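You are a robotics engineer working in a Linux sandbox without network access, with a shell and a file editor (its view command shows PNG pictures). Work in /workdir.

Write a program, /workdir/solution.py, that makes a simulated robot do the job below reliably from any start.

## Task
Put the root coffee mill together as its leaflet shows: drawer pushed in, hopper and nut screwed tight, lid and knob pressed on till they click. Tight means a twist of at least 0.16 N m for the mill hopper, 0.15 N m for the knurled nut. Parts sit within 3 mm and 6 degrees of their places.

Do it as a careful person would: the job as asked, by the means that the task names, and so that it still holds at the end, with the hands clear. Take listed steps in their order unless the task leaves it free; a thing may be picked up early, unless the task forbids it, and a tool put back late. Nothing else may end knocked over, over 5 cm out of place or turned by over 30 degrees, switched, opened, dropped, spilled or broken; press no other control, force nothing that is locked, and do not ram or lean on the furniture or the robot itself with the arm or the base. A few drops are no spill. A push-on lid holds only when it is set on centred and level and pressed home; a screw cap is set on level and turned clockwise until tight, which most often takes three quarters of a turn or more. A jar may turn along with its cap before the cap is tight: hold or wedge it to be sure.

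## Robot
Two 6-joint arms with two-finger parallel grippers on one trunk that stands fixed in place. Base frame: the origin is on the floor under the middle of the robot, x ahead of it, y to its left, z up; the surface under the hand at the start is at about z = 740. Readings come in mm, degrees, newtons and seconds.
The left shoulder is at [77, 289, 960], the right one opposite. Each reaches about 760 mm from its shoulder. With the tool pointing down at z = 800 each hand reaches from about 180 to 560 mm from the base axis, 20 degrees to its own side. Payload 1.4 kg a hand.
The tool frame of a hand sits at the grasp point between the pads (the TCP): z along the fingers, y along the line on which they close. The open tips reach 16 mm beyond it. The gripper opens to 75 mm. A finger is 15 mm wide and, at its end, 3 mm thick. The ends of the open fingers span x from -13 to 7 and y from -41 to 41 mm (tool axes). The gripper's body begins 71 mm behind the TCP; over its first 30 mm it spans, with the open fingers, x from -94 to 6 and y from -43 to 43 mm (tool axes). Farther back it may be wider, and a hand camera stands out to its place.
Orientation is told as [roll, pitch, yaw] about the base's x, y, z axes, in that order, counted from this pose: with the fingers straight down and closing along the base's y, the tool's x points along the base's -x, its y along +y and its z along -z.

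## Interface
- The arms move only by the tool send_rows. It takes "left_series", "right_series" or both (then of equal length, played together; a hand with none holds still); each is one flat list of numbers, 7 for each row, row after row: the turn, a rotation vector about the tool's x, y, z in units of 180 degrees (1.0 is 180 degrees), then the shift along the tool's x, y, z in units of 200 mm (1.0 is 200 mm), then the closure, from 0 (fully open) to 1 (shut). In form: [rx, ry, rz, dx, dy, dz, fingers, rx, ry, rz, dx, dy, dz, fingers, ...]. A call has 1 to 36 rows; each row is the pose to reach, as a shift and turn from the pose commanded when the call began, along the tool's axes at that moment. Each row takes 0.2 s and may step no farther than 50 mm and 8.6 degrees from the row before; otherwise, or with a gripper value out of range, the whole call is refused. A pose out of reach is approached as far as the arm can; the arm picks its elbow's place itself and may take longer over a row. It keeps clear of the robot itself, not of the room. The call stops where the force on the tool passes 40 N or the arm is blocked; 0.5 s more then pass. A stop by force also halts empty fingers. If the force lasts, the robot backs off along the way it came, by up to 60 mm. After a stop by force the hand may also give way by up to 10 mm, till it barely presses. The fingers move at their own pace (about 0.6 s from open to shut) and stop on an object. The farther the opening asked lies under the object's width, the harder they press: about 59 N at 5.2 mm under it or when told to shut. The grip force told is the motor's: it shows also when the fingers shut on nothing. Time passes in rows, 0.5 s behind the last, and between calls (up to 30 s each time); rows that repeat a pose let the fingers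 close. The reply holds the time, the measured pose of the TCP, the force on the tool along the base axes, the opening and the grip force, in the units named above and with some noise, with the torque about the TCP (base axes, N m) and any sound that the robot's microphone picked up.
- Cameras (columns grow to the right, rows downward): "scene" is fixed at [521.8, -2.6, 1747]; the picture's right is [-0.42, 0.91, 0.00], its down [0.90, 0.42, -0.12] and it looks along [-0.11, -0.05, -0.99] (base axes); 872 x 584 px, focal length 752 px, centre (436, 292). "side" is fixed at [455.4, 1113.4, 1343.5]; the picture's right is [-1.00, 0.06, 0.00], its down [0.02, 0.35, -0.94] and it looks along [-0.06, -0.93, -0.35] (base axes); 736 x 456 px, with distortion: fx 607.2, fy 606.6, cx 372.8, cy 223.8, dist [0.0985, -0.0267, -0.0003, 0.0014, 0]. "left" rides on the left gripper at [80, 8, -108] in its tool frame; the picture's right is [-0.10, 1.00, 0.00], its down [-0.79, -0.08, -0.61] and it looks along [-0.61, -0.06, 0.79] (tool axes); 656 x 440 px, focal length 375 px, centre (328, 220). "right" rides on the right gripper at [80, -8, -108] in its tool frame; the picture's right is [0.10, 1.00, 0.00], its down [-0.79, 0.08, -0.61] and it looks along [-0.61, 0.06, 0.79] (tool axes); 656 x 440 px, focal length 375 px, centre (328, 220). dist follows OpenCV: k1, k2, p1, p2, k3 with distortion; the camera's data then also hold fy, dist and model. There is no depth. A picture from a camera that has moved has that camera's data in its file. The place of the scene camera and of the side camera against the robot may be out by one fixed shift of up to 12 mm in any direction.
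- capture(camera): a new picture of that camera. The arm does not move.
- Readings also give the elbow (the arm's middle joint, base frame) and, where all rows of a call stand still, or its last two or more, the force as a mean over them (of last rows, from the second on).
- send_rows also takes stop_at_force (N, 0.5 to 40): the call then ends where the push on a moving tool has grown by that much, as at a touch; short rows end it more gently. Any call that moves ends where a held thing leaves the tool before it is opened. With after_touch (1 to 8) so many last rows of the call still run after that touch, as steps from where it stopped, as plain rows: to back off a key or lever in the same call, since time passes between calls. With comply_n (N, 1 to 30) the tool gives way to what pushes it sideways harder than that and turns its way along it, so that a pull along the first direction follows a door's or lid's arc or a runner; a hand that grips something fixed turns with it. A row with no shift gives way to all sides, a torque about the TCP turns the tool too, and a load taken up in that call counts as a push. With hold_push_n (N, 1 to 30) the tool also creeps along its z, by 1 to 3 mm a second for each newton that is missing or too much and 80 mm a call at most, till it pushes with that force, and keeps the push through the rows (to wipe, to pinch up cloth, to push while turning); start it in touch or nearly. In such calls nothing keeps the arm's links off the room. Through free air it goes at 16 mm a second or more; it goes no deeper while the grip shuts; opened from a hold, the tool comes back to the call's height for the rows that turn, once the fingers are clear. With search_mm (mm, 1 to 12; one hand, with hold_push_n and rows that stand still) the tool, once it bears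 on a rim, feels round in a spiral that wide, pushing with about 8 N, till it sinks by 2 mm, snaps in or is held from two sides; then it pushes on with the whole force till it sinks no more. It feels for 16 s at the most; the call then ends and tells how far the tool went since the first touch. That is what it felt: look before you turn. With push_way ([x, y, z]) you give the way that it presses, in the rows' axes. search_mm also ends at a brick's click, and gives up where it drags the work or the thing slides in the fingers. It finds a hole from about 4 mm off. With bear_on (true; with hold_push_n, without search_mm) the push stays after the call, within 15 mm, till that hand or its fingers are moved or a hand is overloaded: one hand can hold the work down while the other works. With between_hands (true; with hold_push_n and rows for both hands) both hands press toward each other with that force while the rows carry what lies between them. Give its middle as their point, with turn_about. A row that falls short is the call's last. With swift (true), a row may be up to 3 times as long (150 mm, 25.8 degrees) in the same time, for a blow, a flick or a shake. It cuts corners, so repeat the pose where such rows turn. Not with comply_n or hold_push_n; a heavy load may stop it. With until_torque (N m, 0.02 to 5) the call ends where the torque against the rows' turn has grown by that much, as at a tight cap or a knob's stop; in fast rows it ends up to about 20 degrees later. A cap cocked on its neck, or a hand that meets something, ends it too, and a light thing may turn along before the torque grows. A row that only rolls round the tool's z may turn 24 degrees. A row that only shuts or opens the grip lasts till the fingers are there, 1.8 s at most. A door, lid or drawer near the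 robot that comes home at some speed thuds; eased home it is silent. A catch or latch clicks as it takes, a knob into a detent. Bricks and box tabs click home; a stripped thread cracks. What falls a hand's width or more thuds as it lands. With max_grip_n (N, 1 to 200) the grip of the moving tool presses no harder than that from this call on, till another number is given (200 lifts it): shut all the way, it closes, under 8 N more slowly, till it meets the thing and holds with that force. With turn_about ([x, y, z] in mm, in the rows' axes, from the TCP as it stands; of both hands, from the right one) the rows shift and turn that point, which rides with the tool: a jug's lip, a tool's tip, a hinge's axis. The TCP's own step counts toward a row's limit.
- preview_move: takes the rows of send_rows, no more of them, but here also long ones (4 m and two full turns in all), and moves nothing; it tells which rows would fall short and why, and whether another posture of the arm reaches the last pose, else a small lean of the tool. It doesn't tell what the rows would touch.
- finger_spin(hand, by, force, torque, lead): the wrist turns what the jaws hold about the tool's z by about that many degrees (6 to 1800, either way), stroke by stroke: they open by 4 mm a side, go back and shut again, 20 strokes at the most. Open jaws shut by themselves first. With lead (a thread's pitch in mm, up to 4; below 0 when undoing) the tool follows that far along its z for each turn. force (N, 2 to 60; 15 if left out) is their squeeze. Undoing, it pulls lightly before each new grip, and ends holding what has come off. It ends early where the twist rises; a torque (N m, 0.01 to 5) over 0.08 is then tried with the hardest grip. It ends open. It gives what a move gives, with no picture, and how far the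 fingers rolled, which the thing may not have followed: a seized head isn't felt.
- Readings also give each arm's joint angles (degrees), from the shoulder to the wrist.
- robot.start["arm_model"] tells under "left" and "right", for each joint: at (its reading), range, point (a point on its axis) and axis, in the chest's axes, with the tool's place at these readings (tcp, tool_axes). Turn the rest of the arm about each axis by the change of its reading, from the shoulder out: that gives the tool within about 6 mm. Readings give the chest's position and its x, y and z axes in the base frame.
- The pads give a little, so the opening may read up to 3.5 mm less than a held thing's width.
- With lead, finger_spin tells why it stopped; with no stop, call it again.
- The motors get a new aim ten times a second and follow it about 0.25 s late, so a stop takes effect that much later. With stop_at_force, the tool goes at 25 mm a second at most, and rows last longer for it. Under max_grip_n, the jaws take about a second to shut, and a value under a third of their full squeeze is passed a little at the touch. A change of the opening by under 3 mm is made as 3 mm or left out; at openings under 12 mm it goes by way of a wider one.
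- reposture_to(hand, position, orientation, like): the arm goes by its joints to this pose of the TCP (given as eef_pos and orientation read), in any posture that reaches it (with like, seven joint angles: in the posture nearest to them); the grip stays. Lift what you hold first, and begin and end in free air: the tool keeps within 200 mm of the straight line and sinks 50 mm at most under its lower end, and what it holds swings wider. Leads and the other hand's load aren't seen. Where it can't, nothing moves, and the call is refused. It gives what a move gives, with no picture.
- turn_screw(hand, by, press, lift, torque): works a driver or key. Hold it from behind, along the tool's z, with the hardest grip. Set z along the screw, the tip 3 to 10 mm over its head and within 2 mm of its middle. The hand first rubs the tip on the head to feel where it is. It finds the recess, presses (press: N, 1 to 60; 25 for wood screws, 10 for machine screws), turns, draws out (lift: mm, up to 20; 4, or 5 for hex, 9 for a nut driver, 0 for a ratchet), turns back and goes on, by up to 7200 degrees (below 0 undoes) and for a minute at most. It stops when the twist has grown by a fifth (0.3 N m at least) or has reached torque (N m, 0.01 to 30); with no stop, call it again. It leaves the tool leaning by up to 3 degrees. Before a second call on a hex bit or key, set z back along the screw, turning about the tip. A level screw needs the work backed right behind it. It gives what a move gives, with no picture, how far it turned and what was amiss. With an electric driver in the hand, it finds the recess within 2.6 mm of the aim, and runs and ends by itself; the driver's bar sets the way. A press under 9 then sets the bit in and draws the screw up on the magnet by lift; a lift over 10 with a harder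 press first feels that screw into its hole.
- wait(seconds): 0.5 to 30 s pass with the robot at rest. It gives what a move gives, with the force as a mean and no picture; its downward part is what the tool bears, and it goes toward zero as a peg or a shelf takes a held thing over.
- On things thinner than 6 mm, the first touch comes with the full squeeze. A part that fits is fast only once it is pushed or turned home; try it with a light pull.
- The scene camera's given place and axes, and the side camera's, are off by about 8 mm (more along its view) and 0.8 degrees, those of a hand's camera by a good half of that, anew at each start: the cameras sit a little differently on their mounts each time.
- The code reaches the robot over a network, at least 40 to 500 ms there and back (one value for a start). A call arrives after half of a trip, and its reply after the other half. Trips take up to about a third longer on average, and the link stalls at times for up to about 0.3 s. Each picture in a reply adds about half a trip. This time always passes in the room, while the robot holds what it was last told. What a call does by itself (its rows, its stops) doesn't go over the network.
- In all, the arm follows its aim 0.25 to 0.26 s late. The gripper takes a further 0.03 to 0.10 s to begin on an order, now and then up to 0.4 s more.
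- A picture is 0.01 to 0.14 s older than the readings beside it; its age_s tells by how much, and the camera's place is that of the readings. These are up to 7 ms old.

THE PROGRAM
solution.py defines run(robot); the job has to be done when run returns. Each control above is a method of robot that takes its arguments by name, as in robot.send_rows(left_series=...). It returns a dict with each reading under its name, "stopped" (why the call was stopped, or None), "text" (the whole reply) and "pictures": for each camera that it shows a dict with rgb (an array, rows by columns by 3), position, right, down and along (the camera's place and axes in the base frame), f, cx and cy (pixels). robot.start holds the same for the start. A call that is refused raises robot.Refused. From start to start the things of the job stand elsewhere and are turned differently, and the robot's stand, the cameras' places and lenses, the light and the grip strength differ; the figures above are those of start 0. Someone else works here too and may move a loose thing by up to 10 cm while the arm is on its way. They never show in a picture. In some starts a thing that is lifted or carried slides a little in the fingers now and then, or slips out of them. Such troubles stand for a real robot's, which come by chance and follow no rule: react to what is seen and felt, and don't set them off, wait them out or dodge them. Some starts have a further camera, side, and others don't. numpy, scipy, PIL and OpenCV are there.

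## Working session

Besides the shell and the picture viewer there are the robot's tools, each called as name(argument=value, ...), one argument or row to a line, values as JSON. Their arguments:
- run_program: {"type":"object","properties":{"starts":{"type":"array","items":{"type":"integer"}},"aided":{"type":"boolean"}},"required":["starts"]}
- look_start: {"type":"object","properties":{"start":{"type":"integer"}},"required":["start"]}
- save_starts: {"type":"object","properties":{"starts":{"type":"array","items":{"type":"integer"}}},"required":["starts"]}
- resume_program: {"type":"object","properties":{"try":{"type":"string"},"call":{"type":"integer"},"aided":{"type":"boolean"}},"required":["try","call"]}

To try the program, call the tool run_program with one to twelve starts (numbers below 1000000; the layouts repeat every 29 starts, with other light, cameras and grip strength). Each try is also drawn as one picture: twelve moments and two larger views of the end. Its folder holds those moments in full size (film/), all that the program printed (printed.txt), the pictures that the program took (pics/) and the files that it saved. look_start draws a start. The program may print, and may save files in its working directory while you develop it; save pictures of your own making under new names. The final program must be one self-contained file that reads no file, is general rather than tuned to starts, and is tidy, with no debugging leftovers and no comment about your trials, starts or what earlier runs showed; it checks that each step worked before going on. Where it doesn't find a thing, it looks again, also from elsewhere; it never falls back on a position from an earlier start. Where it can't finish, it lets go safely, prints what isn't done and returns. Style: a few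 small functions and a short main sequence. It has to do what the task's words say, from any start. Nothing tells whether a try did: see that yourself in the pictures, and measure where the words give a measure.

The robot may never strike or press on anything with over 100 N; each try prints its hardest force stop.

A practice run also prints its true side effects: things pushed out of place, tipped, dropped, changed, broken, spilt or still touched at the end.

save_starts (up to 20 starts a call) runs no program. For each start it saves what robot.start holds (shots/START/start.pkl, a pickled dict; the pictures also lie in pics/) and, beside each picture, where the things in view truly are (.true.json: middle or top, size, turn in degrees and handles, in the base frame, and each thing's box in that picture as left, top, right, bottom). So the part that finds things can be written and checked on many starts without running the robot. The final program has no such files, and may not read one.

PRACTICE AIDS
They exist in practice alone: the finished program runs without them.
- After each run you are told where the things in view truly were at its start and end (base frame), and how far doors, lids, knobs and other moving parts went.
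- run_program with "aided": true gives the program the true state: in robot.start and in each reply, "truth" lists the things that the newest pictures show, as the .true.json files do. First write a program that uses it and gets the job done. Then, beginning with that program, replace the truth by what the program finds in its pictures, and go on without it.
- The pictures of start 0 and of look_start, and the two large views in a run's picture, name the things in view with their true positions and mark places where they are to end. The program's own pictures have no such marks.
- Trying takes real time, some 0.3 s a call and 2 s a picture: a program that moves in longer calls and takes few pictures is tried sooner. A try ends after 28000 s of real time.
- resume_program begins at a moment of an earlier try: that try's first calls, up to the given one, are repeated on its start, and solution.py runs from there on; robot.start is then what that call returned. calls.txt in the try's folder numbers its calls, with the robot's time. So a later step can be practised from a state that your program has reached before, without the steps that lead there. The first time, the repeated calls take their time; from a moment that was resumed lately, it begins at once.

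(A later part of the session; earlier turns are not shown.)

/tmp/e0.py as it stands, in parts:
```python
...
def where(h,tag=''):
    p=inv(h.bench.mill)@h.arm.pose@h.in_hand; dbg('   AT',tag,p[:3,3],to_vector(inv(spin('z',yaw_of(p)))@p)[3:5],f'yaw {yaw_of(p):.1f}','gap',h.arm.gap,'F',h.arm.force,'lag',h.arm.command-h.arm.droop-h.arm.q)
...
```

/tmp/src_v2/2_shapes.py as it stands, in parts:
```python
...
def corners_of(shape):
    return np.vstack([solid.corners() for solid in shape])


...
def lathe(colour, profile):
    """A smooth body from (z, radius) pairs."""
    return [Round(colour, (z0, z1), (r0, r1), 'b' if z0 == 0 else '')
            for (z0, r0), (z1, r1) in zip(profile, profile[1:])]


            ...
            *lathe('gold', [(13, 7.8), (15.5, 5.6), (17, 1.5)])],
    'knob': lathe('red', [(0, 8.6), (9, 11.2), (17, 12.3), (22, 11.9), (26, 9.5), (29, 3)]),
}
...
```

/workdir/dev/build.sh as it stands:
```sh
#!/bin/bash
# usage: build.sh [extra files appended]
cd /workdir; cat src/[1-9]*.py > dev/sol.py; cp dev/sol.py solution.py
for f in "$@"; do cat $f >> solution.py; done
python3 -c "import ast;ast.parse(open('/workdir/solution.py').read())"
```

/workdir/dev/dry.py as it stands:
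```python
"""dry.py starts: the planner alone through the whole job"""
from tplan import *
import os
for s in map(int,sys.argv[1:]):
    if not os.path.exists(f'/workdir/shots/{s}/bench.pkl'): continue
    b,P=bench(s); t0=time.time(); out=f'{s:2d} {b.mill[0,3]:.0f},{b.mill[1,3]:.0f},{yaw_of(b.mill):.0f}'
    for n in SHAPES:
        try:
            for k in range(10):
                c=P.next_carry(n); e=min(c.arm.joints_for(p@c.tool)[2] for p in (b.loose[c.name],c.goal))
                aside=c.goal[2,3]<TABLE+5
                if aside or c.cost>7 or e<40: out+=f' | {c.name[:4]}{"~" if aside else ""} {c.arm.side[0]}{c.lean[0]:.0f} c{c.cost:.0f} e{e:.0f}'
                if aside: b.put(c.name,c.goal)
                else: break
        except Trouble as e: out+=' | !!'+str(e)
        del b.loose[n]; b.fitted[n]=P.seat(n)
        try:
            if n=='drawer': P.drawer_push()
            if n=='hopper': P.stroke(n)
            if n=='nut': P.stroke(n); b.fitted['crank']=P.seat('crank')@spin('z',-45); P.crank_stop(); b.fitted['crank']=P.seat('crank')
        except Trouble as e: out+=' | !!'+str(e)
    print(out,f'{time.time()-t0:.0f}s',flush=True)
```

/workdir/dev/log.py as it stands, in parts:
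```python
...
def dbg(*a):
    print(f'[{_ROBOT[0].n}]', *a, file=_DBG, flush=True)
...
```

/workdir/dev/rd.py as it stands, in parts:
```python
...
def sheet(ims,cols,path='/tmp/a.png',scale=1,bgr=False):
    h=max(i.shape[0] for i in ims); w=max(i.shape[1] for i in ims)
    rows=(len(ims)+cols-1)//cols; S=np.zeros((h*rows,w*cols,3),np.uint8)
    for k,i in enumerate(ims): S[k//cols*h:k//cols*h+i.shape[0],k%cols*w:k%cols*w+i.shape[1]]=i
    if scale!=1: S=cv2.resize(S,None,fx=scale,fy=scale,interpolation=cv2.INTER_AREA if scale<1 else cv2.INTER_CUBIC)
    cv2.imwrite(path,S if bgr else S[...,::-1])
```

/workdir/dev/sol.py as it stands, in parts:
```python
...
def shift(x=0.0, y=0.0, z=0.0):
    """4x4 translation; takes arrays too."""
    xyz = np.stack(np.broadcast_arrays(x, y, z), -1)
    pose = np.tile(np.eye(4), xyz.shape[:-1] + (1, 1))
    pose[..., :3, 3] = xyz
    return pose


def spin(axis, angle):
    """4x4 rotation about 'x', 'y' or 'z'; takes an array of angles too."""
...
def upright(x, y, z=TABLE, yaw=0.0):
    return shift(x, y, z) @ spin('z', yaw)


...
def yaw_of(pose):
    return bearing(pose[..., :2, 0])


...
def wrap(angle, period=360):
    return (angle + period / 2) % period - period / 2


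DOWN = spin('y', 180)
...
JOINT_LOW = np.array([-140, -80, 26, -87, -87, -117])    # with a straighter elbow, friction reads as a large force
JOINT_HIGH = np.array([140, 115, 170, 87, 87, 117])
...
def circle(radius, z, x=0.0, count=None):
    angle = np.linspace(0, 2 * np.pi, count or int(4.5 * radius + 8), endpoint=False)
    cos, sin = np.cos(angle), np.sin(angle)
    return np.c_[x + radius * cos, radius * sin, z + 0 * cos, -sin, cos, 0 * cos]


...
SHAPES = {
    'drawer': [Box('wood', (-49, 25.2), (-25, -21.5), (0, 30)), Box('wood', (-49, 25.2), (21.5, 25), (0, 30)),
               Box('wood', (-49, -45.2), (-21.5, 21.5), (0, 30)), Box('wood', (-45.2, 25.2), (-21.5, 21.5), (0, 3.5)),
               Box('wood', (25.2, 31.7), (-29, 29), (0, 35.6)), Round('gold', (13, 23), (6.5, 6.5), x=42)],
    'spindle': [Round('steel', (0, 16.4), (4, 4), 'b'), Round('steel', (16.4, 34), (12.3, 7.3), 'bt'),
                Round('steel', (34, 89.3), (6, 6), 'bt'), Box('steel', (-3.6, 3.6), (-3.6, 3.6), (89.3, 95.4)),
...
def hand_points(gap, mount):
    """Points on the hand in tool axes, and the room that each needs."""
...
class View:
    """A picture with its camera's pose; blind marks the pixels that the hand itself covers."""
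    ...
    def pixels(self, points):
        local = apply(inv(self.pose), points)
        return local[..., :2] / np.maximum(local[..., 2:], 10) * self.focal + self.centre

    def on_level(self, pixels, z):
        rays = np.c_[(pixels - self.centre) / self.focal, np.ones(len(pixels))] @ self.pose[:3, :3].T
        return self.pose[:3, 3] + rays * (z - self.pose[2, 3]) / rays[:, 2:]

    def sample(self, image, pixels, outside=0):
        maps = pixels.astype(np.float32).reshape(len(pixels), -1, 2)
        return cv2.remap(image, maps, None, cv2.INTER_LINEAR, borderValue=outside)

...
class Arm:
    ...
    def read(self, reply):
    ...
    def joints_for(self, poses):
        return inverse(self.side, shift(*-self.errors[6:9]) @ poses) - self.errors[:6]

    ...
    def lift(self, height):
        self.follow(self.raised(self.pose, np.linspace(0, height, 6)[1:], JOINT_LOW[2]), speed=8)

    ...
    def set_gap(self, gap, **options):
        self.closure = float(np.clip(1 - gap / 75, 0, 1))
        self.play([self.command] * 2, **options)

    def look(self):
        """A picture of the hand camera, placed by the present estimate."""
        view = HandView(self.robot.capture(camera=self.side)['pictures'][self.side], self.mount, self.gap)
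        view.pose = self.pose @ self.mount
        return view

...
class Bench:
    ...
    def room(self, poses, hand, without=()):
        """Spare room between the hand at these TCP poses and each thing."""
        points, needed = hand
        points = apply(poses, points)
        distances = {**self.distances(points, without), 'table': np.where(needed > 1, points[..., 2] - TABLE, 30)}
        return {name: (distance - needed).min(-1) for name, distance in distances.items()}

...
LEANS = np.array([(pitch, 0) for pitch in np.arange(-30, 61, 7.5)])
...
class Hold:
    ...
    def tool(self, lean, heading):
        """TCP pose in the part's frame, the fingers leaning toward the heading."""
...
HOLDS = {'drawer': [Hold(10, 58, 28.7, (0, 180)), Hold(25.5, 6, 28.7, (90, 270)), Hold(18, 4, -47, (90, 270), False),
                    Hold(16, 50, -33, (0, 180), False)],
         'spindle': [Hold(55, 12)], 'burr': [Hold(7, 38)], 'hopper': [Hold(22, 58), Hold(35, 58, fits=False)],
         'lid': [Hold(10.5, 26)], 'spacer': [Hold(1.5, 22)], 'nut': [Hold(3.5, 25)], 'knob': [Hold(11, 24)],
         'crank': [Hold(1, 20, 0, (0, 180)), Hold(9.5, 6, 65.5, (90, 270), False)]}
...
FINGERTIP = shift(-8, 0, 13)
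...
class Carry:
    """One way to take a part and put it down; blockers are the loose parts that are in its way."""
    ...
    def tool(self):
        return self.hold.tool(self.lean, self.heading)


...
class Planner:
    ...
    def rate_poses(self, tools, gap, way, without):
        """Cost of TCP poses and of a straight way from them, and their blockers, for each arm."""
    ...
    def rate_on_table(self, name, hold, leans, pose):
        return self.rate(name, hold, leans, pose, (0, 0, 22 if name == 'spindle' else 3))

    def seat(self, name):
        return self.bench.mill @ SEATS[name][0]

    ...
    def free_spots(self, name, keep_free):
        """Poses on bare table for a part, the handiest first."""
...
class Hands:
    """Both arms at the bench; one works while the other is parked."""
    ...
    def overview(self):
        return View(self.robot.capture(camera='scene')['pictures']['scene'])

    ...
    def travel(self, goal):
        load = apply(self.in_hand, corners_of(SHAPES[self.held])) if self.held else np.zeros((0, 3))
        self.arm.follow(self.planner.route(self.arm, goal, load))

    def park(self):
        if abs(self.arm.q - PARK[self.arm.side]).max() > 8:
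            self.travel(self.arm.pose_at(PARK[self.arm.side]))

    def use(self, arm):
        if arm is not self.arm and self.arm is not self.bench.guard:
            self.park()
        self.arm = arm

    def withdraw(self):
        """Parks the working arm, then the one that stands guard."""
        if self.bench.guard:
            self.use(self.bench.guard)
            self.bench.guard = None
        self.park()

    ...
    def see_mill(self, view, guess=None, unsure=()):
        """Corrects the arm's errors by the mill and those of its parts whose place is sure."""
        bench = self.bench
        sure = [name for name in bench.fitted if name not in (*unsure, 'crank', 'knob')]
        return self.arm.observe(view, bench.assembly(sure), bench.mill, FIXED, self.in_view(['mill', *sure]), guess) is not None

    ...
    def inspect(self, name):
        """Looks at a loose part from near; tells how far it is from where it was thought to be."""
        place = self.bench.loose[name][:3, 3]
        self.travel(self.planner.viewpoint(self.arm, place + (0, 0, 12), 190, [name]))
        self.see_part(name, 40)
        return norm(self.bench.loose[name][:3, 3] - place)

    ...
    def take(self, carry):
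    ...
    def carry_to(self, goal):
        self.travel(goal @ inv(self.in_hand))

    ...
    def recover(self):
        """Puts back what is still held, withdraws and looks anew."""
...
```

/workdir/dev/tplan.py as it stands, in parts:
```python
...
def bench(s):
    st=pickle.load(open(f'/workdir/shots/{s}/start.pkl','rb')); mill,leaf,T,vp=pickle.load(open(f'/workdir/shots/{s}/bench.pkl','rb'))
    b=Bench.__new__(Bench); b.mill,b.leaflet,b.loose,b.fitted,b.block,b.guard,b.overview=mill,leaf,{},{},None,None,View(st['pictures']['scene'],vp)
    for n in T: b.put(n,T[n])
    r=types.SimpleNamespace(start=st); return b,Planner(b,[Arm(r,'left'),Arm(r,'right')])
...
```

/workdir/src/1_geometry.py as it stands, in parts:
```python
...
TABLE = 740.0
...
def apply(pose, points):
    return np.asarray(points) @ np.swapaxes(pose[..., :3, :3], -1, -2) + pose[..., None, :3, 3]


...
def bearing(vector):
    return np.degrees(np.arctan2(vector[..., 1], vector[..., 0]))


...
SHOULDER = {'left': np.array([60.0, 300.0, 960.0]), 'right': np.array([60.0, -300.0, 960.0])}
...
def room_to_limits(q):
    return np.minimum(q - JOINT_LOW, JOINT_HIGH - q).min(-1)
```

```bash
cd /workdir/dev; export OMP_NUM_THREADS=1; (timeout 560 python3 dry.py $(seq 0 2 28) > /tmp/d0.txt 2>&1 &) ; timeout 560 python3 dry.py $(seq 1 2 27) > /tmp/d1.txt 2>&1; sleep 15; cat /tmp/d0.txt /tmp/d1.txt | sort -n | cut -c1-260
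```

```text
 0 492,-112,135 | lid~ r0 c4 e81 | cran~ l0 c5 e96 14s
 1 527,20,180 | cran~ r0 c8 e80 | hopp r38 c5 e36 8s
 2 528,18,180 | draw~ l10 c6 e48 | lid~ l0 c6 e64 14s
 3 527,-148,135 | nut~ r0 c5 e68 9s
 5 529,-145,135 | lid~ r0 c5 e68 | cran~ r0 c5 e68 | !!there is no way to take the nut 17s
 6 493,-111,135 | draw~ l50 c7 e43 14s
 7 566,-113,135 | !!there is no way to take the spacer | cran~ l0 c6 e55 10s
 8 529,-75,135 | draw~ l0 c4 e51 | cran~ l0 c6 e54 16s
 9 526,-76,135 | lid~ r0 c5 e66 | nut~ r0 c5 e51 13s
10 427,321,180 | !!there is no way to push the drawer 4s
11 428,369,180 7s
12 527,19,180 | draw~ r0 c5 e83 | cran~ r0 c8 e94 13s
13 531,-77,135 | cran~ r0 c6 e139 | knob~ r52 c15 e55 12s
14 563,-110,135 | draw~ r40 c8 e46 | cran~ l0 c6 e54 | nut l52 c7 e36 16s
15 527,321,180 | hopp~ l0 c5 e94 | nut~ l0 c4 e82 | !!there is no way to take the crank 9s
16 494,-111,135 | draw~ r12 c4 e47 | burr~ r48 c13 e47 | cran~ r0 c5 e111 20s
17 427,419,180 | lid~ l0 c3 e96 | spac~ l0 c4 e118 9s
18 530,-148,135 | draw~ l30 c7 e49 | burr~ r0 c6 e48 | hopp~ r60 c12 e30 21s
19 527,320,180 | lid~ l0 c4 e94 | !!there is no way to take the crank 7s
20 492,-112,135 | knob~ r0 c4 e83 | spac r-30 c8 e78 | nut r52 c7 e35 18s
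21 493,-111,135 9s
23 492,-113,135 | draw l0 c4 e32 | cran~ l0 c4 e65 10s
25 455,-145,135 | draw~ l18 c4 e46 | burr~ r0 c5 e58 | spac~ r0 c4 e87 19s
27 459,-148,135 | cran~ l0 c4 e55 | knob r38 c5 e40 12s
```

```bash
cd /workdir/dev; pkill -f dry.py; cat /tmp/d0.txt | tail -3 | cut -c1-200; ls ../shots/*/bench.pkl | wc -l; cat > /tmp/top.py <<'E'
import sys; sys.path.insert(0,'/workdir/dev')
from tplan import *
ims=[]
for s in map(int,sys.argv[1:]):
    b,P=bench(s); k=0.62
    ys,xs=np.meshgrid(b.mill[1,3]+(340-np.arange(420)/k), 800-np.arange(400)/k)
    g=np.dstack([xs,ys,np.full(xs.shape,750.)]); im=b.overview.sample(b.overview.rgb,b.overview.pixels(g)).astype(np.uint8).copy()
    px=lambda p:(int((b.mill[1,3]+340-p[1])*k),int((800-p[0])*k))
    for side in SHOULDER:
        for r in (450,550,650): cv2.circle(im,px(SHOULDER[side]),int(r*k),(255,0,0) if side=='left' else (0,255,0),1)
    for n,p in b.loose.items(): cv2.putText(im,n[:3],px(p[:3,3]+(0,-15,0)),0,0.4,(255,255,0),1)
    cv2.polylines(im,[np.array([px(p) for p in apply(b.leaflet,[(0,-210,0),(0,210,0),(0,210,320),(0,-210,320)])])],True,(255,0,255),1)
    cv2.putText(im,str(s),(3,14),0,0.5,(255,255,255),2); ims.append(im)
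rd.sheet(ims,3)
E
python3 /tmp/top.py 5 7 10 15 19 22
```

```text
16 494,-111,135 | draw~ r12 c4 e47 | burr~ r48 c13 e47 | cran~ r0 c5 e111 20s
18 530,-148,135 | draw~ l30 c7 e49 | burr~ r0 c6 e48 | hopp~ r60 c12 e30 21s
20 492,-112,135 | knob~ r0 c4 e83 | spac r-30 c8 e78 | nut r52 c7 e35 18s
28
```

View /tmp/a.png

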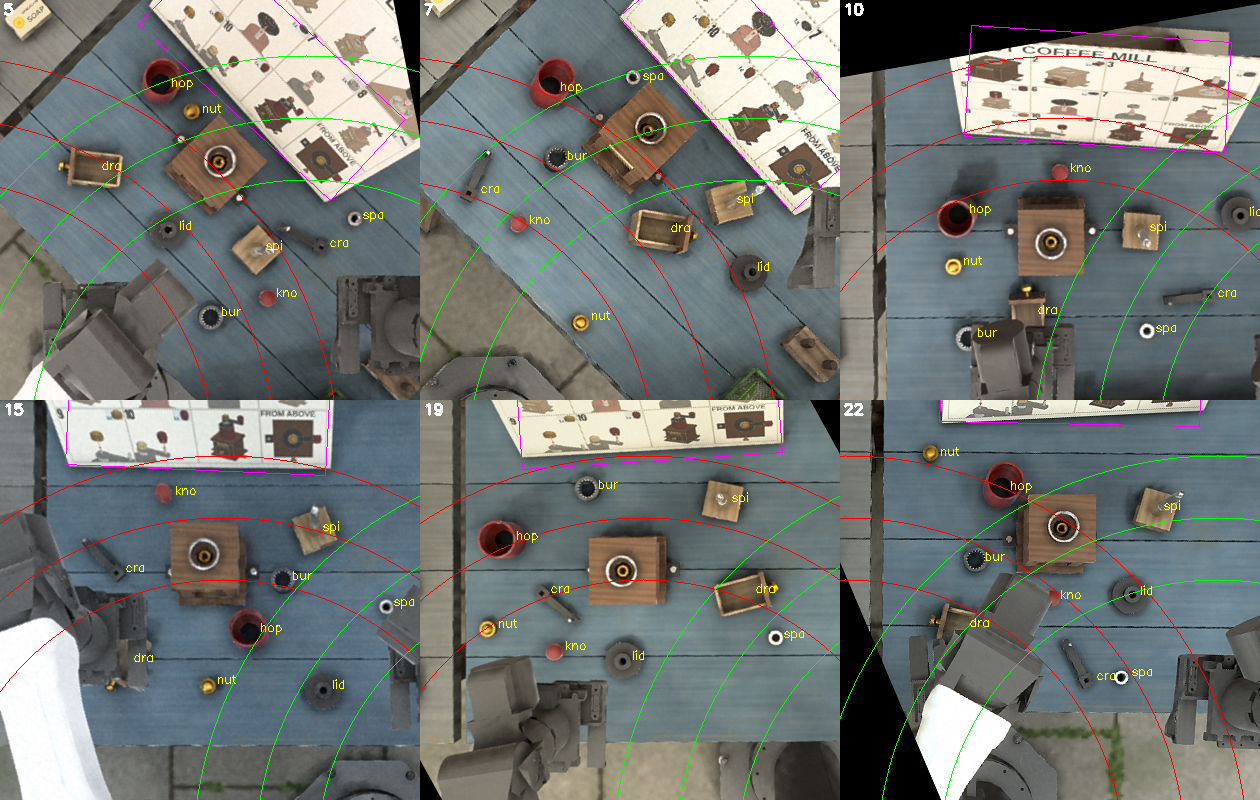

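```bash
cd /workdir/dev; export OMP_NUM_THREADS=1; cat > /tmp/g1.py <<'E'
import sys; sys.path.insert(0,'/workdir/dev')
from tplan import *
import sol,os
L=np.array([(p,t) for p in np.arange(-35,71,2.5) for t in (-20,-12,0,12,20)])
for s in range(29):
    if not os.path.exists(f'/workdir/shots/{s}/bench.pkl'): print(s,'none'); continue
    b,P=bench(s); loose=dict(b.loose); out=''
    for n in SHAPES:
        r=[]
        for tall in (0,1):
            b.loose={n:loose[n]}; b.fitted={m:P.seat(m) for m in list(SHAPES)[:list(SHAPES).index(n)]} if tall else {}
            best=(np.inf,)
            for h in HOLDS[n]:
                c=P.rate_on_table(n,h,L,loose[n])[0]; a,l,k=np.unravel_index(c.argmin(),c.shape)
                e=P.arms[a].joints_for(loose[n]@h.tool(L[l],h.headings[k]))[2]
                best=min(best,(round(c.min(),1),'lr'[a],tuple(L[l]),round(e)))
            r.append(best)
        if r[1][0]>4.5: out+=f'\n    {n} {loose[n][:2,3]} {r}'
    if out: print(s,out.replace('np.float64',''))
b,P=bench(10); mill=b.mill
for pitch in (20,28,35,45,60,75):
  for turn in (0,30,-30):
    T=mill @ upright(50.5, 0, 30, 180 + turn) @ spin('y', -pitch) @ DOWN @ inv(FINGERTIP)
    print(pitch,turn,[a.joints_for(shift(*40*mill[:3,0])@T).round() for a in P.arms], b.room(T,hand_points(30,P.arms[0].mount),['drawer'])['mill'].round())
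E
python3 /tmp/g1.py
```

```text
4 none
5 
    nut [ 618. -115.] [((6.2), 'r', ((20.0), (-20.0)), 40), ((10.8), 'l', ((52.5), (-20.0)), 35)]
7 
    spacer [ 672. -116.] [(inf,), (inf,)]
9 
    nut [470. -14.] [((0.5), 'r', ((0.0), (0.0)), 51), ((4.7), 'l', ((40.0), (0.0)), 102)]
13 
    knob [618. -87.] [((6.1), 'r', ((55.0), (12.0)), 59), ((6.1), 'r', ((55.0), (12.0)), 59)]
18 
    hopper [754. -90.] [((4.6), 'r', ((62.5), (0.0)), 37), ((4.9), 'r', ((65.0), (-12.0)), 44)]
20 0 [array([  5.,  11., 145.,   4.,  -2.,   4.]), array([ 68.,  84., -96., 184., -19.,  67.])] -8.0
20 30 [array([  2.,  12., 144.,   7.,   9., -27.]), array([ 67.,  84., -75., 155., -12.,  36.])] -10.0
20 -30 [array([  8.,  12., 142.,   9., -12.,  36.]), array([  68.,   84., -123.,  222.,  -20.,   99.])] -10.0
28 0 [array([  5.,   7., 153.,  -9.,  -2.,   5.]), array([ 70.,  85., -84., 169., -26.,  68.])] -5.0
28 30 [array([ -1.,   9., 151.,  -4.,  14., -28.]), array([ 69.,  85., -49., 122., -17.,  35.])] -8.0
28 -30 [array([ 11.,  10., 149.,  -0., -18.,  38.]), array([  70.,   85., -130.,  230.,  -28.,  102.])] -8.0
35 0 [array([  6.,   6., 161., -21.,  -3.,   5.]), array([ 72.,  85., -74., 157., -33.,  68.])] -4.0
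35 30 [array([ -4.,   7., 157., -15.,  19., -29.]), array([ 70.,  86., -29.,  95., -22.,  34.])] -7.0
35 -30 [array([ 15.,   9., 154.,  -9., -24.,  39.]), array([  72.,   86., -137.,  240.,  -34.,  105.])] -7.0
45 0 [array([  7.,  10., 170., -45.,  -5.,   5.]), array([ 74.,  87., -62., 140., -43.,  68.])] 1.0
45 30 [array([ -9.,  10., 165., -33.,  26., -30.]), array([ 72.,  88.,  -3.,  58., -28.,  32.])] -5.0
45 -30 [array([ 21.,  11., 161., -25., -33.,  41.]), array([  74.,   87., -150.,  257.,  -43.,  110.])] -5.0
60 0 [array([   8.,   47.,  179., -106.,   -7.,    4.]), array([ 77.,  90., -47., 117., -58.,  66.])] 8.0
60 30 [array([-17.,  31., 174., -74.,  39., -28.]), array([ 74.,  77.,  45.,   6., -37.,  26.])] -2.0
60 -30 [array([ 29.,  25., 168., -55., -48.,  40.]), array([  77.,   90., -176.,  293.,  -56.,  122.])] -2.0
75 0 [array([  10.,   93.,  173., -161.,  -10.,    3.]), array([ 80.,  95., -32.,  83., -72.,  55.])] 7.0
75 30 [array([ -24.,   70.,  172., -127.,   52.,  -20.]), array([ 76.,  77.,  61., -27., -44.,  15.])] 4.0
75 -30 [array([  37.,   55.,  169., -100.,  -63.,   32.]), array([  79.,   95., -215.,  351.,  -66.,  143.])] 4.0
```

```bash
cd /workdir/dev; export OMP_NUM_THREADS=1; cat > /tmp/g2.py <<'E'
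import sys; sys.path.insert(0,'/workdir/dev')
from tplan import *
import sol,os
np.set_printoptions(precision=0,suppress=True)
L=np.array([(p,t) for p in np.arange(-35,81,2.5) for t in (-30,-20,-12,0,12,20,30)])
for s,n in ((7,'spacer'),(5,'nut')):
  for tall in (0,1):
    b,P=bench(s); loose=dict(b.loose); b.loose={n:loose[n]}; b.fitted={m:P.seat(m) for m in list(SHAPES)[:list(SHAPES).index(n)]} if tall else {}
    h=HOLDS[n][0]; H=np.arange(0,360,5); T=loose[n]@h.tool(L[:,None],H)
    for a in P.arms:
        q=a.joints_for(T); lo=JOINT_LOW.copy(); lo[2]=14; reach=np.minimum(q-lo,JOINT_HIGH-q).min(-1); ok=np.argwhere(reach>2)
        if not len(ok): continue
        R=b.room(T[reach>2],hand_points(h.opening,a.mount),[n]); room=np.min(list(R.values()),0); qq=q[reach>2]
        for e in (16,22,29,35):
            m=np.where(qq[:,2]>e,room-0.05*abs(L[ok[:,0],1]),-99); i=m.argmax()
            print(s,n,tall,a.side,e,L[ok[i,0]],round(wrap(H[ok[i,1]]+yaw_of(loose[n]))),qq[i],{k:round(v[i]) for k,v in R.items() if v[i]<10})
E
python3 /tmp/g2.py; ls ../shots/4 ../shots/4/pics
```

```text
7 spacer 0 left 16 [60. 30.] -72 [-32.  91.  25.   2. -22.  45.] {'mill': -9, 'table': -8}
7 spacer 0 left 22 [60. 30.] -72 [-32.  91.  25.   2. -22.  45.] {'mill': -9, 'table': -8}
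7 spacer 0 left 29 [60. 30.] -62 [-34.  88.  32.  -4. -11.  39.] {'mill': -12, 'table': -8}
7 spacer 0 left 35 [62. 30.] -62 [-34.  87.  36.  -9. -13.  39.] {'mill': -13, 'table': -15}
7 spacer 0 right 16 [50. 30.] 38 [ 6. 84. 31. 25. 43. -2.] {'mill': 4, 'leaflet': 6, 'table': 8}
7 spacer 0 right 22 [50. 30.] 38 [ 6. 84. 31. 25. 43. -2.] {'mill': 4, 'leaflet': 6, 'table': 8}
7 spacer 0 right 29 [50. 30.] 38 [ 6. 84. 31. 25. 43. -2.] {'mill': 4, 'leaflet': 6, 'table': 8}
7 spacer 0 right 35 [48. 30.] 33 [ 6. 81. 36. 22. 39.  2.] {'mill': 2, 'leaflet': 9}
7 spacer 1 left 16 [ 58. -30.] -12 [-33.  92.  22.   4.   3. -36.] {'drawer': -5, 'hopper': 3, 'mill': -10, 'table': -11}
7 spacer 1 left 22 [ 58. -30.] -7 [-34.  91.  25.   3.   8. -39.] {'drawer': -5, 'burr': 7, 'hopper': -3, 'lid': 9, 'mill': -12, 'table': -11}
7 spacer 1 left 29 [62. 30.] -47 [-37.  89.  31.  -7.   5.  31.] {'drawer': -5, 'spindle': 3, 'burr': -4, 'hopper': -15, 'lid': -4, 'mill': -16, 'table': -15}
7 spacer 1 left 35 [62. 30.] -62 [-34.  87.  36.  -9. -13.  39.] {'drawer': 0, 'spindle': -1, 'burr': -8, 'hopper': -20, 'lid': -4, 'mill': -13, 'table': -15}
7 spacer 1 right 16 [50. 30.] 38 [ 6. 84. 31. 25. 43. -2.] {'mill': 4, 'leaflet': 6, 'table': 8}
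7 spacer 1 right 22 [50. 30.] 38 [ 6. 84. 31. 25. 43. -2.] {'mill': 4, 'leaflet': 6, 'table': 8}
7 spacer 1 right 29 [50. 30.] 38 [ 6. 84. 31. 25. 43. -2.] {'mill': 4, 'leaflet': 6, 'table': 8}
7 spacer 1 right 35 [48. 30.] 33 [ 6. 81. 36. 22. 39.  2.] {'mill': 2, 'leaflet': 9}
5 nut 0 left 16 [-32. -30.] 82 [ -29.   92.   18.   32.  -21. -109.] {'mill': 7, 'table': 9}
5 nut 0 left 22 [ 50. -30.] -33 [-30.  84.  32.  10. -21. -22.] {'mill': 6}
5 nut 0 left 29 [ 50. -30.] -33 [-30.  84.  32.  10. -21. -22.] {'mill': 6}
5 nut 0 left 35 [-32. -30.] 87 [ -30.   83.   36.   21.  -17. -114.] {'mill': 6, 'table': 9}
5 nut 0 right 16 [ 10. -30.] 47 [ 27.  85.  18.  56. -24. -27.] {'mill': 8}
5 nut 0 right 22 [ 15. -30.] 42 [ 27.  76.  38.  43. -24. -24.] {'mill': 6}
5 nut 0 right 29 [ 15. -30.] 42 [ 27.  76.  38.  43. -24. -24.] {'mill': 6}
5 nut 0 right 35 [ 15. -30.] 42 [ 27.  76.  38.  43. -24. -24.] {'mill': 6}
5 nut 1 left 16 [ 50. -30.] -33 [-30.  84.  32.  10. -21. -22.] {'mill': 6}
5 nut 1 left 22 [ 50. -30.] -33 [-30.  84.  32.  10. -21. -22.] {'mill': 6}
5 nut 1 left 29 [ 50. -30.] -33 [-30.  84.  32.  10. -21. -22.] {'mill': 6}
5 nut 1 left 35 [ 52. -30.] -33 [-30.  81.  41.   2. -20. -23.] {'mill': 4, 'table': 5}
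5 nut 1 right 16 [ 35. -30.] 2 [ 29.  80.  32.  44. -39.   9.] {'drawer': 2, 'mill': 1}
5 nut 1 right 22 [ 35. -30.] 2 [ 29.  80.  32.  44. -39.   9.] {'drawer': 2, 'mill': 1}
5 nut 1 right 29 [ 35. -30.] 2 [ 29.  80.  32.  44. -39.   9.] {'drawer': 2, 'mill': 1}
5 nut 1 right 35 [ 35. -30.] 7 [ 29.  73.  46.  33. -36.   3.] {'drawer': 6, 'mill': 0}
../shots/4:
mill.pkl
pics
start.pkl

../shots/4/pics:
000_left.json
000_left.png
000_left.true.json
000_right.json
000_right.png
000_right.true.json
000_scene.json
000_scene.png
000_scene.true.json
000_side.json
000_side.png
000_side.true.json
```

```bash
cd /workdir/dev; export OMP_NUM_THREADS=1; sed -i 's/(-30,-20,-12,0,12,20,30)/(-12,-6,0,6,12)/; s/for tall in (0,1)/for tall in (0,1)/; s/np.arange(0,360,5)/np.arange(0,360,3)/' /tmp/g2.py; python3 /tmp/g2.py | grep -v ' 16 \[' | cut -c1-150
```

```text
7 spacer 0 left 22 [65. 12.] -37 [-36.  92.  24.  -2.   4.  11.] {'mill': -13, 'table': -30}
7 spacer 0 left 29 [68. 12.] -37 [-36.  89.  33. -10.   3.  12.] {'mill': -16, 'table': -37}
7 spacer 0 left 35 [70. 12.] -37 [-36.  88.  38. -16.   3.  12.] {'mill': -14, 'table': -44}
7 spacer 0 right 22 [52. 12.] 50 [  8.  77.  42.  20.  39. -22.] {'mill': -2, 'leaflet': 3, 'table': 4}
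7 spacer 0 right 29 [52. 12.] 50 [  8.  77.  42.  20.  39. -22.] {'mill': -2, 'leaflet': 3, 'table': 4}
7 spacer 0 right 35 [52. 12.] 50 [  8.  77.  42.  20.  39. -22.] {'mill': -2, 'leaflet': 3, 'table': 4}
7 spacer 1 left 22 [65. 12.] -37 [-36.  92.  24.  -2.   4.  11.] {'drawer': 2, 'spindle': -11, 'burr': -10, 'hopper': -19, 'lid': -5, 'mill': -13, 'ta
7 spacer 1 left 29 [68. 12.] -37 [-36.  89.  33. -10.   3.  12.] {'drawer': 0, 'spindle': -8, 'burr': -6, 'hopper': -23, 'lid': -4, 'mill': -16, 'tabl
7 spacer 1 left 35 [70. 12.] -37 [-36.  88.  38. -16.   3.  12.] {'drawer': -1, 'spindle': -5, 'burr': -3, 'hopper': -27, 'lid': 0, 'mill': -14, 'tabl
7 spacer 1 right 22 [52. 12.] 50 [  8.  77.  42.  20.  39. -22.] {'mill': -2, 'leaflet': 3, 'table': 4}
7 spacer 1 right 29 [52. 12.] 50 [  8.  77.  42.  20.  39. -22.] {'mill': -2, 'leaflet': 3, 'table': 4}
7 spacer 1 right 35 [52. 12.] 50 [  8.  77.  42.  20.  39. -22.] {'mill': -2, 'leaflet': 3, 'table': 4}
5 nut 0 left 22 [ 52. -12.] -47 [-32.  88.  23.  19. -19.   0.] {'mill': 0, 'table': 6}
5 nut 0 left 29 [55. -6.] -53 [-32.  83.  33.  11. -21.   8.] {'mill': 1, 'table': -1}
5 nut 0 left 35 [ 55. -12.] -47 [-32.  82.  36.   8. -19.  -1.] {'mill': 1, 'table': -1}
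5 nut 0 right 22 [ 20. -12.] 34 [ 22.  81.  24.  54.  -7. -16.] {'mill': 4}
5 nut 0 right 29 [ 20. -12.] 40 [ 21.  77.  31.  49.  -4. -22.] {'mill': 2}
5 nut 0 right 35 [ 22. -12.] 31 [ 22.  74.  37.  44.  -7. -13.] {'mill': -1}
5 nut 1 left 22 [ 52. -12.] -47 [-32.  88.  23.  19. -19.   0.] {'mill': 0, 'table': 6}
5 nut 1 left 29 [55. -6.] -53 [-32.  83.  33.  11. -21.   8.] {'mill': 1, 'table': -1}
5 nut 1 left 35 [ 55. -12.] -47 [-32.  82.  36.   8. -19.  -1.] {'mill': 1, 'table': -1}
5 nut 1 right 22 [30. 12.] 40 [ 13.  78.  31.  48.  23. -19.] {'hopper': 10, 'mill': -1}
5 nut 1 right 29 [30. 12.] 40 [ 13.  78.  31.  48.  23. -19.] {'hopper': 10, 'mill': -1}
5 nut 1 right 35 [30. 12.] 37 [ 13.  75.  36.  44.  22. -16.] {'mill': -3}
```

```bash
cd /workdir; cp -r src /tmp/src_v3; python3 - <<'E'
import re
p='src/2_shapes.py'; s=open(p).read()
s=s.replace("lathe('red', [(0, 8.6), (9, 11.2), (17, 12.3), (22, 11.9), (26, 9.5), (29, 3)])","lathe('red', [(0, 8.7), (6, 10.4), (12, 12.2), (17, 12.5), (21, 12), (24, 11.4), (27, 9.2), (29.2, 3)])")
open(p,'w').write(s)
E
cat > dev/drop.py <<'E'

def _truth(robot, name):
    key = {'drawer': 'mill drawer', 'spindle': 'burr spindle', 'burr': 'ring burr', 'hopper': 'mill hopper', 'lid': 'hopper lid', 'spacer': 'spacer ring', 'crank': 'mill crank', 'nut': 'knurled nut', 'knob': 'crank knob'}[name]
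    t = robot.last.get('truth'); t = t['things'] if isinstance(t, dict) else t
    return next((x for x in t if x['name'] == key), None)
def _run(robot):
    h = Hands(robot); b, P = h.bench, h.planner; rnd = np.random.default_rng(int(abs(robot.start['left_eef_pos'][0]) * 10)); out = open('cases.pkl', 'wb')
    for name in ('knob', 'nut', 'spindle', 'burr', 'hopper', 'lid', 'crank', 'spacer', 'drawer'):
        try:
            hold = HOLDS[name][-1] if name == 'crank' else HOLDS[name][0]; pose = b.loose[name]
            cost = P.rate_on_table(name, hold, LEANS, pose)[0] + (LEANS[:, :1] + 30) / 20
            if cost.min() > 10: continue
            a, l, k = np.unravel_index(cost.argmin(), cost.shape)
            c = Carry(0, name, h.arms[a], hold, LEANS[l], hold.headings[k], pose); h.use(c.arm); h.inspect(name)
            spots = P.free_spots(name, np.zeros((0, 3)))[:14]
            h.take(c); want = rnd.choice([70, 135, 135]) if name not in ('spindle', 'spacer') else 75; best = (np.inf,)
            mid = corners_of(SHAPES[name]); mid = (mid.min(0) + mid.max(0)) / 2
            for sp in spots:
                for turn in range(want, 30, -15):
                    for z in (45, 70, 95, 120):
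                        G = shift(*sp[0][:2, 3], TABLE + z) @ spin('z', np.arange(0, 360, 15)) @ spin('y', -turn) @ spin('z', -c.heading) @ shift(*-mid)
                        cc = P.rate_poses(G @ h.in_hand.__class__.copy(inv(h.in_hand)), hold.opening, (0, 0, 10), [])[0][a] + (want - turn) / 5 + z / 20
                        best = min(best, (cc.min(), turn, z, G[cc.argmin()]), key=lambda x: x[0])
            dbg('DROP', name, best[:3]); h.carry_to(best[3]); h.arm.set_gap(75); h.held = None; h.arm.lift(30); h.park()
            scene = robot.capture(camera='scene')['pictures']['scene']; t = _truth(robot, name); dbg('TRUTH', t)
            if t is None or t['centre'][2] < 730: continue
            ov = View(scene); place = ov.on_level(np.array([[(t['box'][0] + t['box'][2]) / 2, (t['box'][1] + t['box'][3]) / 2]]), t['centre'][2])[0]
            case = dict(name=name, scene=robot.n, truth=t, place=place, views=[], bench={k: v for k, v in vars(b).items() if k != 'overview'})
            case = _pk.loads(_pk.dumps(case)); seen = []
            for side in (0, 55, -55):
                heading = bearing(place - SHOULDER[h.arm.side]); opts = []
                for pitch in (-20, -10, 0, 10, 20, 30):
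                    T = spin('z', heading + side) @ spin('y', -pitch) @ DOWN; T = shift(*(place - apply(T @ h.arm.mount, [190 * np.array([0, -0.2, 1])])[0])) @ T
                    if room_to_limits(h.arm.joints_for(T)) > 5 and min(b.room(T, hand_points(75, h.arm.mount)).values()) > 15 and T[2, 3] > TABLE + 60: opts.append((abs(pitch + (20 if side == 55 else 0)), T))
                if not opts: continue
                h.travel(min(opts, key=lambda o: o[0])[1]); v = h.arm.look(); h.see_mill(v)
                case['views'].append(dict(n=robot.n, pose=v.pose, mount=h.arm.mount, gap=h.arm.gap, side=h.arm.side))
            _pk.dump(case, out); out.flush()
            b.loose[name] = upright(*place[:2]); b.overview = ov
        except Trouble as e:
            print(name, e)
            try: h.recover()
            except Trouble: pass
    h.withdraw()
E
dev/build.sh dev/log.py dev/drop.py
```

```text
(no output)
```

run_program(
  starts=[0,2,3,12],
  aided=true,
)

```text
start 0: the program crashed; ended at 130 s after 38 calls; force stops 0; side effects: none; picture: runs/027_start0/film.png
truly, at the start (base frame, mm): mill drawer middle [452.0, 117.0, 758.0], turned -143.0 degrees; burr spindle middle [376.0, -180.0, 794.0], turned -166.0 degrees; ring burr middle [597.0, -118.0, 748.0], turned 80.0 degrees; spacer ring middle [425.0, 39.0, 744.0], turned -42.0 degrees; mill crank middle [332.0, 39.0, 753.0], turned 14.0 degrees; mill hopper middle [651.0, -40.0, 765.0], turned -172.0 degrees; hopper lid middle [403.0, -62.0, 749.0], turned -170.0 degrees; knurled nut middle [280.0, -126.0, 748.0], turned 88.0 degrees; crank knob middle [581.0, 102.0, 754.0], turned -159.0 degrees; spindle block middle [376.0, -180.0, 748.0], turned -166.0 degrees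; roof peg middle [181.0, -380.0, 760.0], turned -135.0 degrees; peg block middle [164.0, -397.0, 751.0], turned -135.0 degrees; coffee mill leaflet middle [665.0, -279.0, 873.0], turned -131.0 degrees; vent cowl middle [206.0, -475.0, 755.0], turned -135.0 degrees; root coffee carton middle [627.0, 278.0, 750.0], turned -38.0 degrees
truly, at the end (base frame, mm): mill drawer middle [452.0, 117.0, 758.0], turned -143.0 degrees; burr spindle middle [376.0, -180.0, 794.0], turned -166.0 degrees; ring burr middle [597.0, -118.0, 748.0], turned 80.0 degrees; spacer ring middle [425.0, 39.0, 744.0], turned -42.0 degrees; mill crank middle [332.0, 39.0, 753.0], turned 14.0 degrees; mill hopper middle [651.0, -40.0, 765.0], turned -172.0 degrees; hopper lid middle [405.0, -64.0, 749.0], turned -168.0 degrees; knurled nut middle [280.0, -126.0, 748.0], turned 88.0 degrees; crank knob middle [494.0, -276.0, 753.0], turned -33.0 degrees; root drying tray middle [83.0, -507.0, 751.0], turned -135.0 degrees; vent cowl middle [206.0, -475.0, 755.0], turned -135.0 degrees; roof peg middle [181.0, -380.0, 760.0], turned -135.0 degrees; peg block middle [164.0, -397.0, 751.0], turned -135.0 degrees; drying safe leaflet middle [156.0, -863.0, 873.0], turned -135.0 degrees
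truly, parts that move: yellow mailer right inner wall turns from 90 (shut) to 0 (open) degrees: 0 at the start, 0 to 0 on the way, 0 at the end; yellow mailer right wall top turns from 90 (shut) to 0 (open) degrees: 0 at the start, 0 to 0 on the way, 0 at the end; yellow mailer right outer wall turns from 90 (shut) to 0 (open) degrees: -0 at the start, -0 to -0 on the way, -0 at the end
Traceback (most recent call last):
  File "solution.py", line 1755, in run
    try: return _run(_Log(robot))
                ~~~~^^^^^^^^^^^^^
  File "solution.py", line 1797, in _run
    ov = View(scene); place = ov.on_level(np.array([[(t['box'][0] + t['box'][2]) / 2, (t['box'][1] + t['box'][3]) / 2]]), t['centre'][2])[0]
                                                      ~^^^^^^^
KeyError: 'box'

start 2: the program crashed; ended at 128 s after 34 calls; force stops 0; side effects: none; picture: runs/027_start2/film.png
truly, at the start (base frame, mm): mill drawer middle [594.0, 237.0, 758.0], turned 114.0 degrees; burr spindle middle [535.0, -161.0, 794.0], turned -94.0 degrees; ring burr middle [461.0, 129.0, 748.0], turned 80.0 degrees; spacer ring middle [599.0, -144.0, 744.0], turned -40.0 degrees; mill crank middle [433.0, -212.0, 753.0], turned 153.0 degrees; mill hopper middle [379.0, 152.0, 765.0], turned 7.0 degrees; hopper lid middle [359.0, 22.0, 749.0], turned 76.0 degrees; knurled nut middle [571.0, 118.0, 748.0], turned 138.0 degrees; crank knob middle [390.0, -68.0, 754.0], turned 150.0 degrees; root coffee carton middle [347.0, 390.0, 750.0], turned 7.0 degrees; yellow mailer right front ear middle [322.0, 571.0, 741.0], turned to -0.0 degrees (shut 90.0, open 0.0); yellow mailer right inner wall middle [405.0, 494.0, 741.0], turned to 0.0 degrees (shut 90.0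, open 0.0); yellow mailer right wall top middle [405.0, 527.0, 741.0], turned to 0.0 degrees (shut 90.0, open 0.0); yellow mailer right outer wall middle [405.0, 561.0, 741.0], turned to -0.0 degrees (shut 90.0, open 0.0); yellow mailer front wall middle [321.0, 690.0, 741.0], turned to 0.0 degrees (shut 90.0, open 0.0); wrapped soap middle [492.0, 395.0, 749.0], turned -5.0 degrees
truly, at the end (base frame, mm): mill drawer middle [594.0, 237.0, 758.0], turned 114.0 degrees; burr spindle middle [535.0, -161.0, 794.0], turned -94.0 degrees; ring burr middle [461.0, 129.0, 748.0], turned 80.0 degrees; spacer ring middle [599.0, -144.0, 744.0], turned -40.0 degrees; mill crank middle [433.0, -212.0, 753.0], turned 153.0 degrees; mill hopper middle [379.0, 152.0, 765.0], turned 7.0 degrees; hopper lid middle [359.0, 22.0, 749.0], turned 76.0 degrees; knurled nut middle [571.0, 118.0, 748.0], turned 138.0 degrees; crank knob middle [404.0, 210.0, 755.0], turned 105.0 degrees; flower drying tray middle [362.0, -570.0, 751.0], turned -90.0 degrees; leaf drying tray middle [362.0, -420.0, 751.0], turned -90.0 degrees; root coffee carton middle [347.0, 390.0, 750.0], turned 7.0 degrees; yellow mailer right wall top middle [405.0, 527.0, 741.0], turned to 0.0 degrees (shut 90.0, open 0.0); yellow mailer right outer wall middle [405.0, 561.0, 741.0], turned to -0.0 degrees (shut 90.0, open 0.0); yellow mailer right inner wall middle [405.0, 494.0, 741.0], turned to 0.0 degrees (shut 90.0, open 0.0)
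truly, parts that move: yellow mailer right front ear turns from 90 (shut) to 0 (open) degrees: -0 at the start, -0 to -0 on the way, -0 at the end; yellow mailer right inner wall turns from 90 (shut) to 0 (open) degrees: 0 at the start, 0 to 0 on the way, 0 at the end; yellow mailer right wall top turns from 90 (shut) to 0 (open) degrees: 0 at the start, 0 to 0 on the way, 0 at the end; yellow mailer right outer wall turns from 90 (shut) to 0 (open) degrees: -0 at the start, -0 to -0 on the way, -0 at the end; yellow mailer front wall turns from 90 (shut) to 0 (open) degrees: 0 at the start, 0 to 0 on the way, 0 at the end; yellow mailer right back ear turns from 90 (shut) to 0 (open) degrees: 0 at the start, 0 to 0 on the way, 0 at the end
Traceback (most recent call last):
  File "solution.py", line 1755, in run
    try: return _run(_Log(robot))
                ~~~~^^^^^^^^^^^^^
  File "solution.py", line 1797, in _run
    ov = View(scene); place = ov.on_level(np.array([[(t['box'][0] + t['box'][2]) / 2, (t['box'][1] + t['box'][3]) / 2]]), t['centre'][2])[0]
                                                      ~^^^^^^^
KeyError: 'box'

start 3: the program crashed; ended at 134 s after 37 calls; force stops 0; side effects: none; picture: runs/027_start3/film.png
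truly, at the start (base frame, mm): mill drawer middle [576.0, 80.0, 758.0], turned -179.0 degrees; burr spindle middle [497.0, -313.0, 794.0], turned -143.0 degrees; ring burr middle [437.0, -264.0, 748.0], turned 63.0 degrees; spacer ring middle [313.0, -37.0, 744.0], turned 108.0 degrees; mill crank middle [290.0, -202.0, 753.0], turned -73.0 degrees; mill hopper middle [666.0, -25.0, 765.0], turned 133.0 degrees; hopper lid middle [323.0, -309.0, 749.0], turned -169.0 degrees; knurled nut middle [407.0, -61.0, 748.0], turned 39.0 degrees; crank knob middle [482.0, 12.0, 754.0], turned -104.0 degrees; roof peg middle [216.0, -416.0, 760.0], turned -135.0 degrees; peg block middle [199.0, -433.0, 751.0], turned -135.0 degrees; roof peg middle [182.0, -450.0, 760.0], turned -135.0 degrees; spindle block middle [497.0, -313.0, 748.0], turned -143.0 degrees; leaf drying tray middle [100.0, -341.0, 751.0], turned -135.0 degrees; vent cowl middle [242.0, -511.0, 755.0], turned -135.0 degrees; root drying tray middle [118.0, -542.0, 751.0], turned -135.0 degrees
truly, at the end (base frame, mm): mill drawer middle [576.0, 80.0, 758.0], turned -179.0 degrees; burr spindle middle [497.0, -313.0, 794.0], turned -143.0 degrees; ring burr middle [437.0, -264.0, 748.0], turned 63.0 degrees; spacer ring middle [313.0, -37.0, 744.0], turned 108.0 degrees; mill crank middle [290.0, -202.0, 753.0], turned -73.0 degrees; mill hopper middle [666.0, -25.0, 765.0], turned 133.0 degrees; hopper lid middle [323.0, -309.0, 749.0], turned -169.0 degrees; knurled nut middle [407.0, -61.0, 748.0], turned 39.0 degrees; crank knob middle [417.0, -166.0, 753.0], turned 4.0 degrees; roof peg middle [182.0, -450.0, 760.0], turned -135.0 degrees; root drying tray middle [118.0, -542.0, 751.0], turned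 -135.0 degrees; roof peg middle [216.0, -416.0, 760.0], turned -135.0 degrees; vent cowl middle [242.0, -511.0, 755.0], turned -135.0 degrees; peg block middle [199.0, -433.0, 751.0], turned -135.0 degrees; leaf drying tray middle [100.0, -341.0, 751.0], turned -135.0 degrees
Traceback (most recent call last):
  File "solution.py", line 1755, in run
    try: return _run(_Log(robot))
                ~~~~^^^^^^^^^^^^^
  File "solution.py", line 1797, in _run
    ov = View(scene); place = ov.on_level(np.array([[(t['box'][0] + t['box'][2]) / 2, (t['box'][1] + t['box'][3]) / 2]]), t['centre'][2])[0]
                                                      ~^^^^^^^
KeyError: 'box'

start 12: the program crashed; ended at 112 s after 34 calls; force stops 0; side effects: none; picture: runs/027_start12/film.png
truly, at the start (base frame, mm): mill drawer middle [389.0, -23.0, 758.0], turned 102.0 degrees; burr spindle middle [552.0, -108.0, 794.0], turned -74.0 degrees; ring burr middle [545.0, 163.0, 748.0], turned 53.0 degrees; spacer ring middle [647.0, -139.0, 744.0], turned 38.0 degrees; mill crank middle [440.0, -155.0, 753.0], turned 89.0 degrees; mill hopper middle [356.0, 147.0, 765.0], turned -138.0 degrees; hopper lid middle [325.0, -158.0, 749.0], turned 52.0 degrees; knurled nut middle [418.0, 242.0, 748.0], turned -169.0 degrees; crank knob middle [260.0, 21.0, 754.0], turned 130.0 degrees; root coffee carton middle [347.0, 390.0, 750.0], turned 7.0 degrees; spindle block middle [552.0, -108.0, 748.0], turned -74.0 degrees; leaf drying tray middle [362.0, -420.0, 751.0], turned -90.0 degrees
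truly, at the end (base frame, mm): mill drawer middle [389.0, -23.0, 758.0], turned 102.0 degrees; burr spindle middle [552.0, -108.0, 794.0], turned -74.0 degrees; ring burr middle [545.0, 163.0, 748.0], turned 53.0 degrees; spacer ring middle [647.0, -139.0, 744.0], turned 38.0 degrees; mill crank middle [440.0, -155.0, 753.0], turned 89.0 degrees; mill hopper middle [356.0, 147.0, 765.0], turned -138.0 degrees; hopper lid middle [325.0, -158.0, 749.0], turned 52.0 degrees; knurled nut middle [418.0, 242.0, 748.0], turned -169.0 degrees; crank knob middle [354.0, 14.0, 753.0], turned 135.0 degrees; yellow mailer right front ear middle [322.0, 571.0, 741.0], turned to -0.0 degrees (shut 90.0, open 0.0); flower drying tray middle [362.0, -570.0, 751.0], turned -90.0 degrees; yellow mailer front wall middle [321.0, 690.0, 741.0], turned to 0.0 degrees (shut 90.0, open 0.0); root coffee carton middle [347.0, 390.0, 750.0], turned 7.0 degrees; leaf drying tray middle [362.0, -420.0, 751.0], turned -90.0 degrees; yellow mailer right wall top middle [405.0, 527.0, 741.0], turned to 0.0 degrees (shut 90.0, open 0.0); yellow mailer right outer wall middle [405.0, 561.0, 741.0], turned to -0.0 degrees (shut 90.0, open 0.0)
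truly, parts that move: yellow mailer right front ear turns from 90 (shut) to 0 (open) degrees: -0 at the start, -0 to -0 on the way, -0 at the end; yellow mailer front wall turns from 90 (shut) to 0 (open) degrees: 0 at the start, 0 to 0 on the way, 0 at the end; yellow mailer right wall top turns from 90 (shut) to 0 (open) degrees: 0 at the start, 0 to 0 on the way, 0 at the end; yellow mailer right outer wall turns from 90 (shut) to 0 (open) degrees: -0 at the start, -0 to -0 on the way, -0 at the end; yellow mailer right inner wall turns from 90 (shut) to 0 (open) degrees: 0 at the start, 0 to 0 on the way, 0 at the end
Traceback (most recent call last):
  File "solution.py", line 1755, in run
    try: return _run(_Log(robot))
                ~~~~^^^^^^^^^^^^^
  File "solution.py", line 1797, in _run
    ov = View(scene); place = ov.on_level(np.array([[(t['box'][0] + t['box'][2]) / 2, (t['box'][1] + t['box'][3]) / 2]]), t['centre'][2])[0]
                                                      ~^^^^^^^
KeyError: 'box'
```

```bash
cd /workdir; python3 - <<'E'
p='dev/drop.py'; s=open(p).read()
s=s.replace("place = ov.on_level(np.array([[(t['box'][0] + t['box'][2]) / 2, (t['box'][1] + t['box'][3]) / 2]]), t['centre'][2])[0]","place = t['centre'] + off")
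s=s.replace("    for name in ('knob',","    robot.capture(camera='scene'); off = (b.loose['hopper'][:3, 3] - _truth(robot, 'hopper')['centre']) * (1, 1, 0)\n    for name in ('knob',")
s=s.replace("t = robot.last.get('truth');","t = robot.last.get('truth') or [];")
open(p,'w').write(s)
E
grep -h 'TRUTH\|DROP' runs/027_start*/dbg.txt | cut -c1-220; dev/build.sh dev/log.py dev/drop.py
```

```text
[32] DROP knob (np.float64(6.338969539415842), 70, 120)
[38] TRUTH {'name': 'crank knob', 'centre': [494.0, -276.0, 753.0], 'size': [25.0, 25.0, 29.0], 'yaw': -33.0, 'tilt': 90, 'foot_top_z': [735.0, 770.0]}
[28] DROP knob (np.float64(3.500381947432161), 70, 70)
[34] TRUTH {'name': 'crank knob', 'centre': [354.0, 14.0, 753.0], 'size': [25.0, 25.0, 29.0], 'yaw': 135.0, 'tilt': 90, 'foot_top_z': [737.0, 768.0]}
[28] DROP knob (np.float64(15.173063314509978), 90, 120)
[34] TRUTH {'name': 'crank knob', 'centre': [404.0, 210.0, 755.0], 'size': [25.0, 25.0, 29.0], 'yaw': 105.0, 'tilt': 180, 'foot_top_z': [740.0, 769.0]}
[30] DROP knob (np.float64(15.019332585653348), 90, 120)
[37] TRUTH {'name': 'crank knob', 'centre': [417.0, -166.0, 753.0], 'size': [25.0, 25.0, 29.0], 'yaw': 4.0, 'tilt': 74, 'foot_top_z': [732.0, 773.0]}
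```

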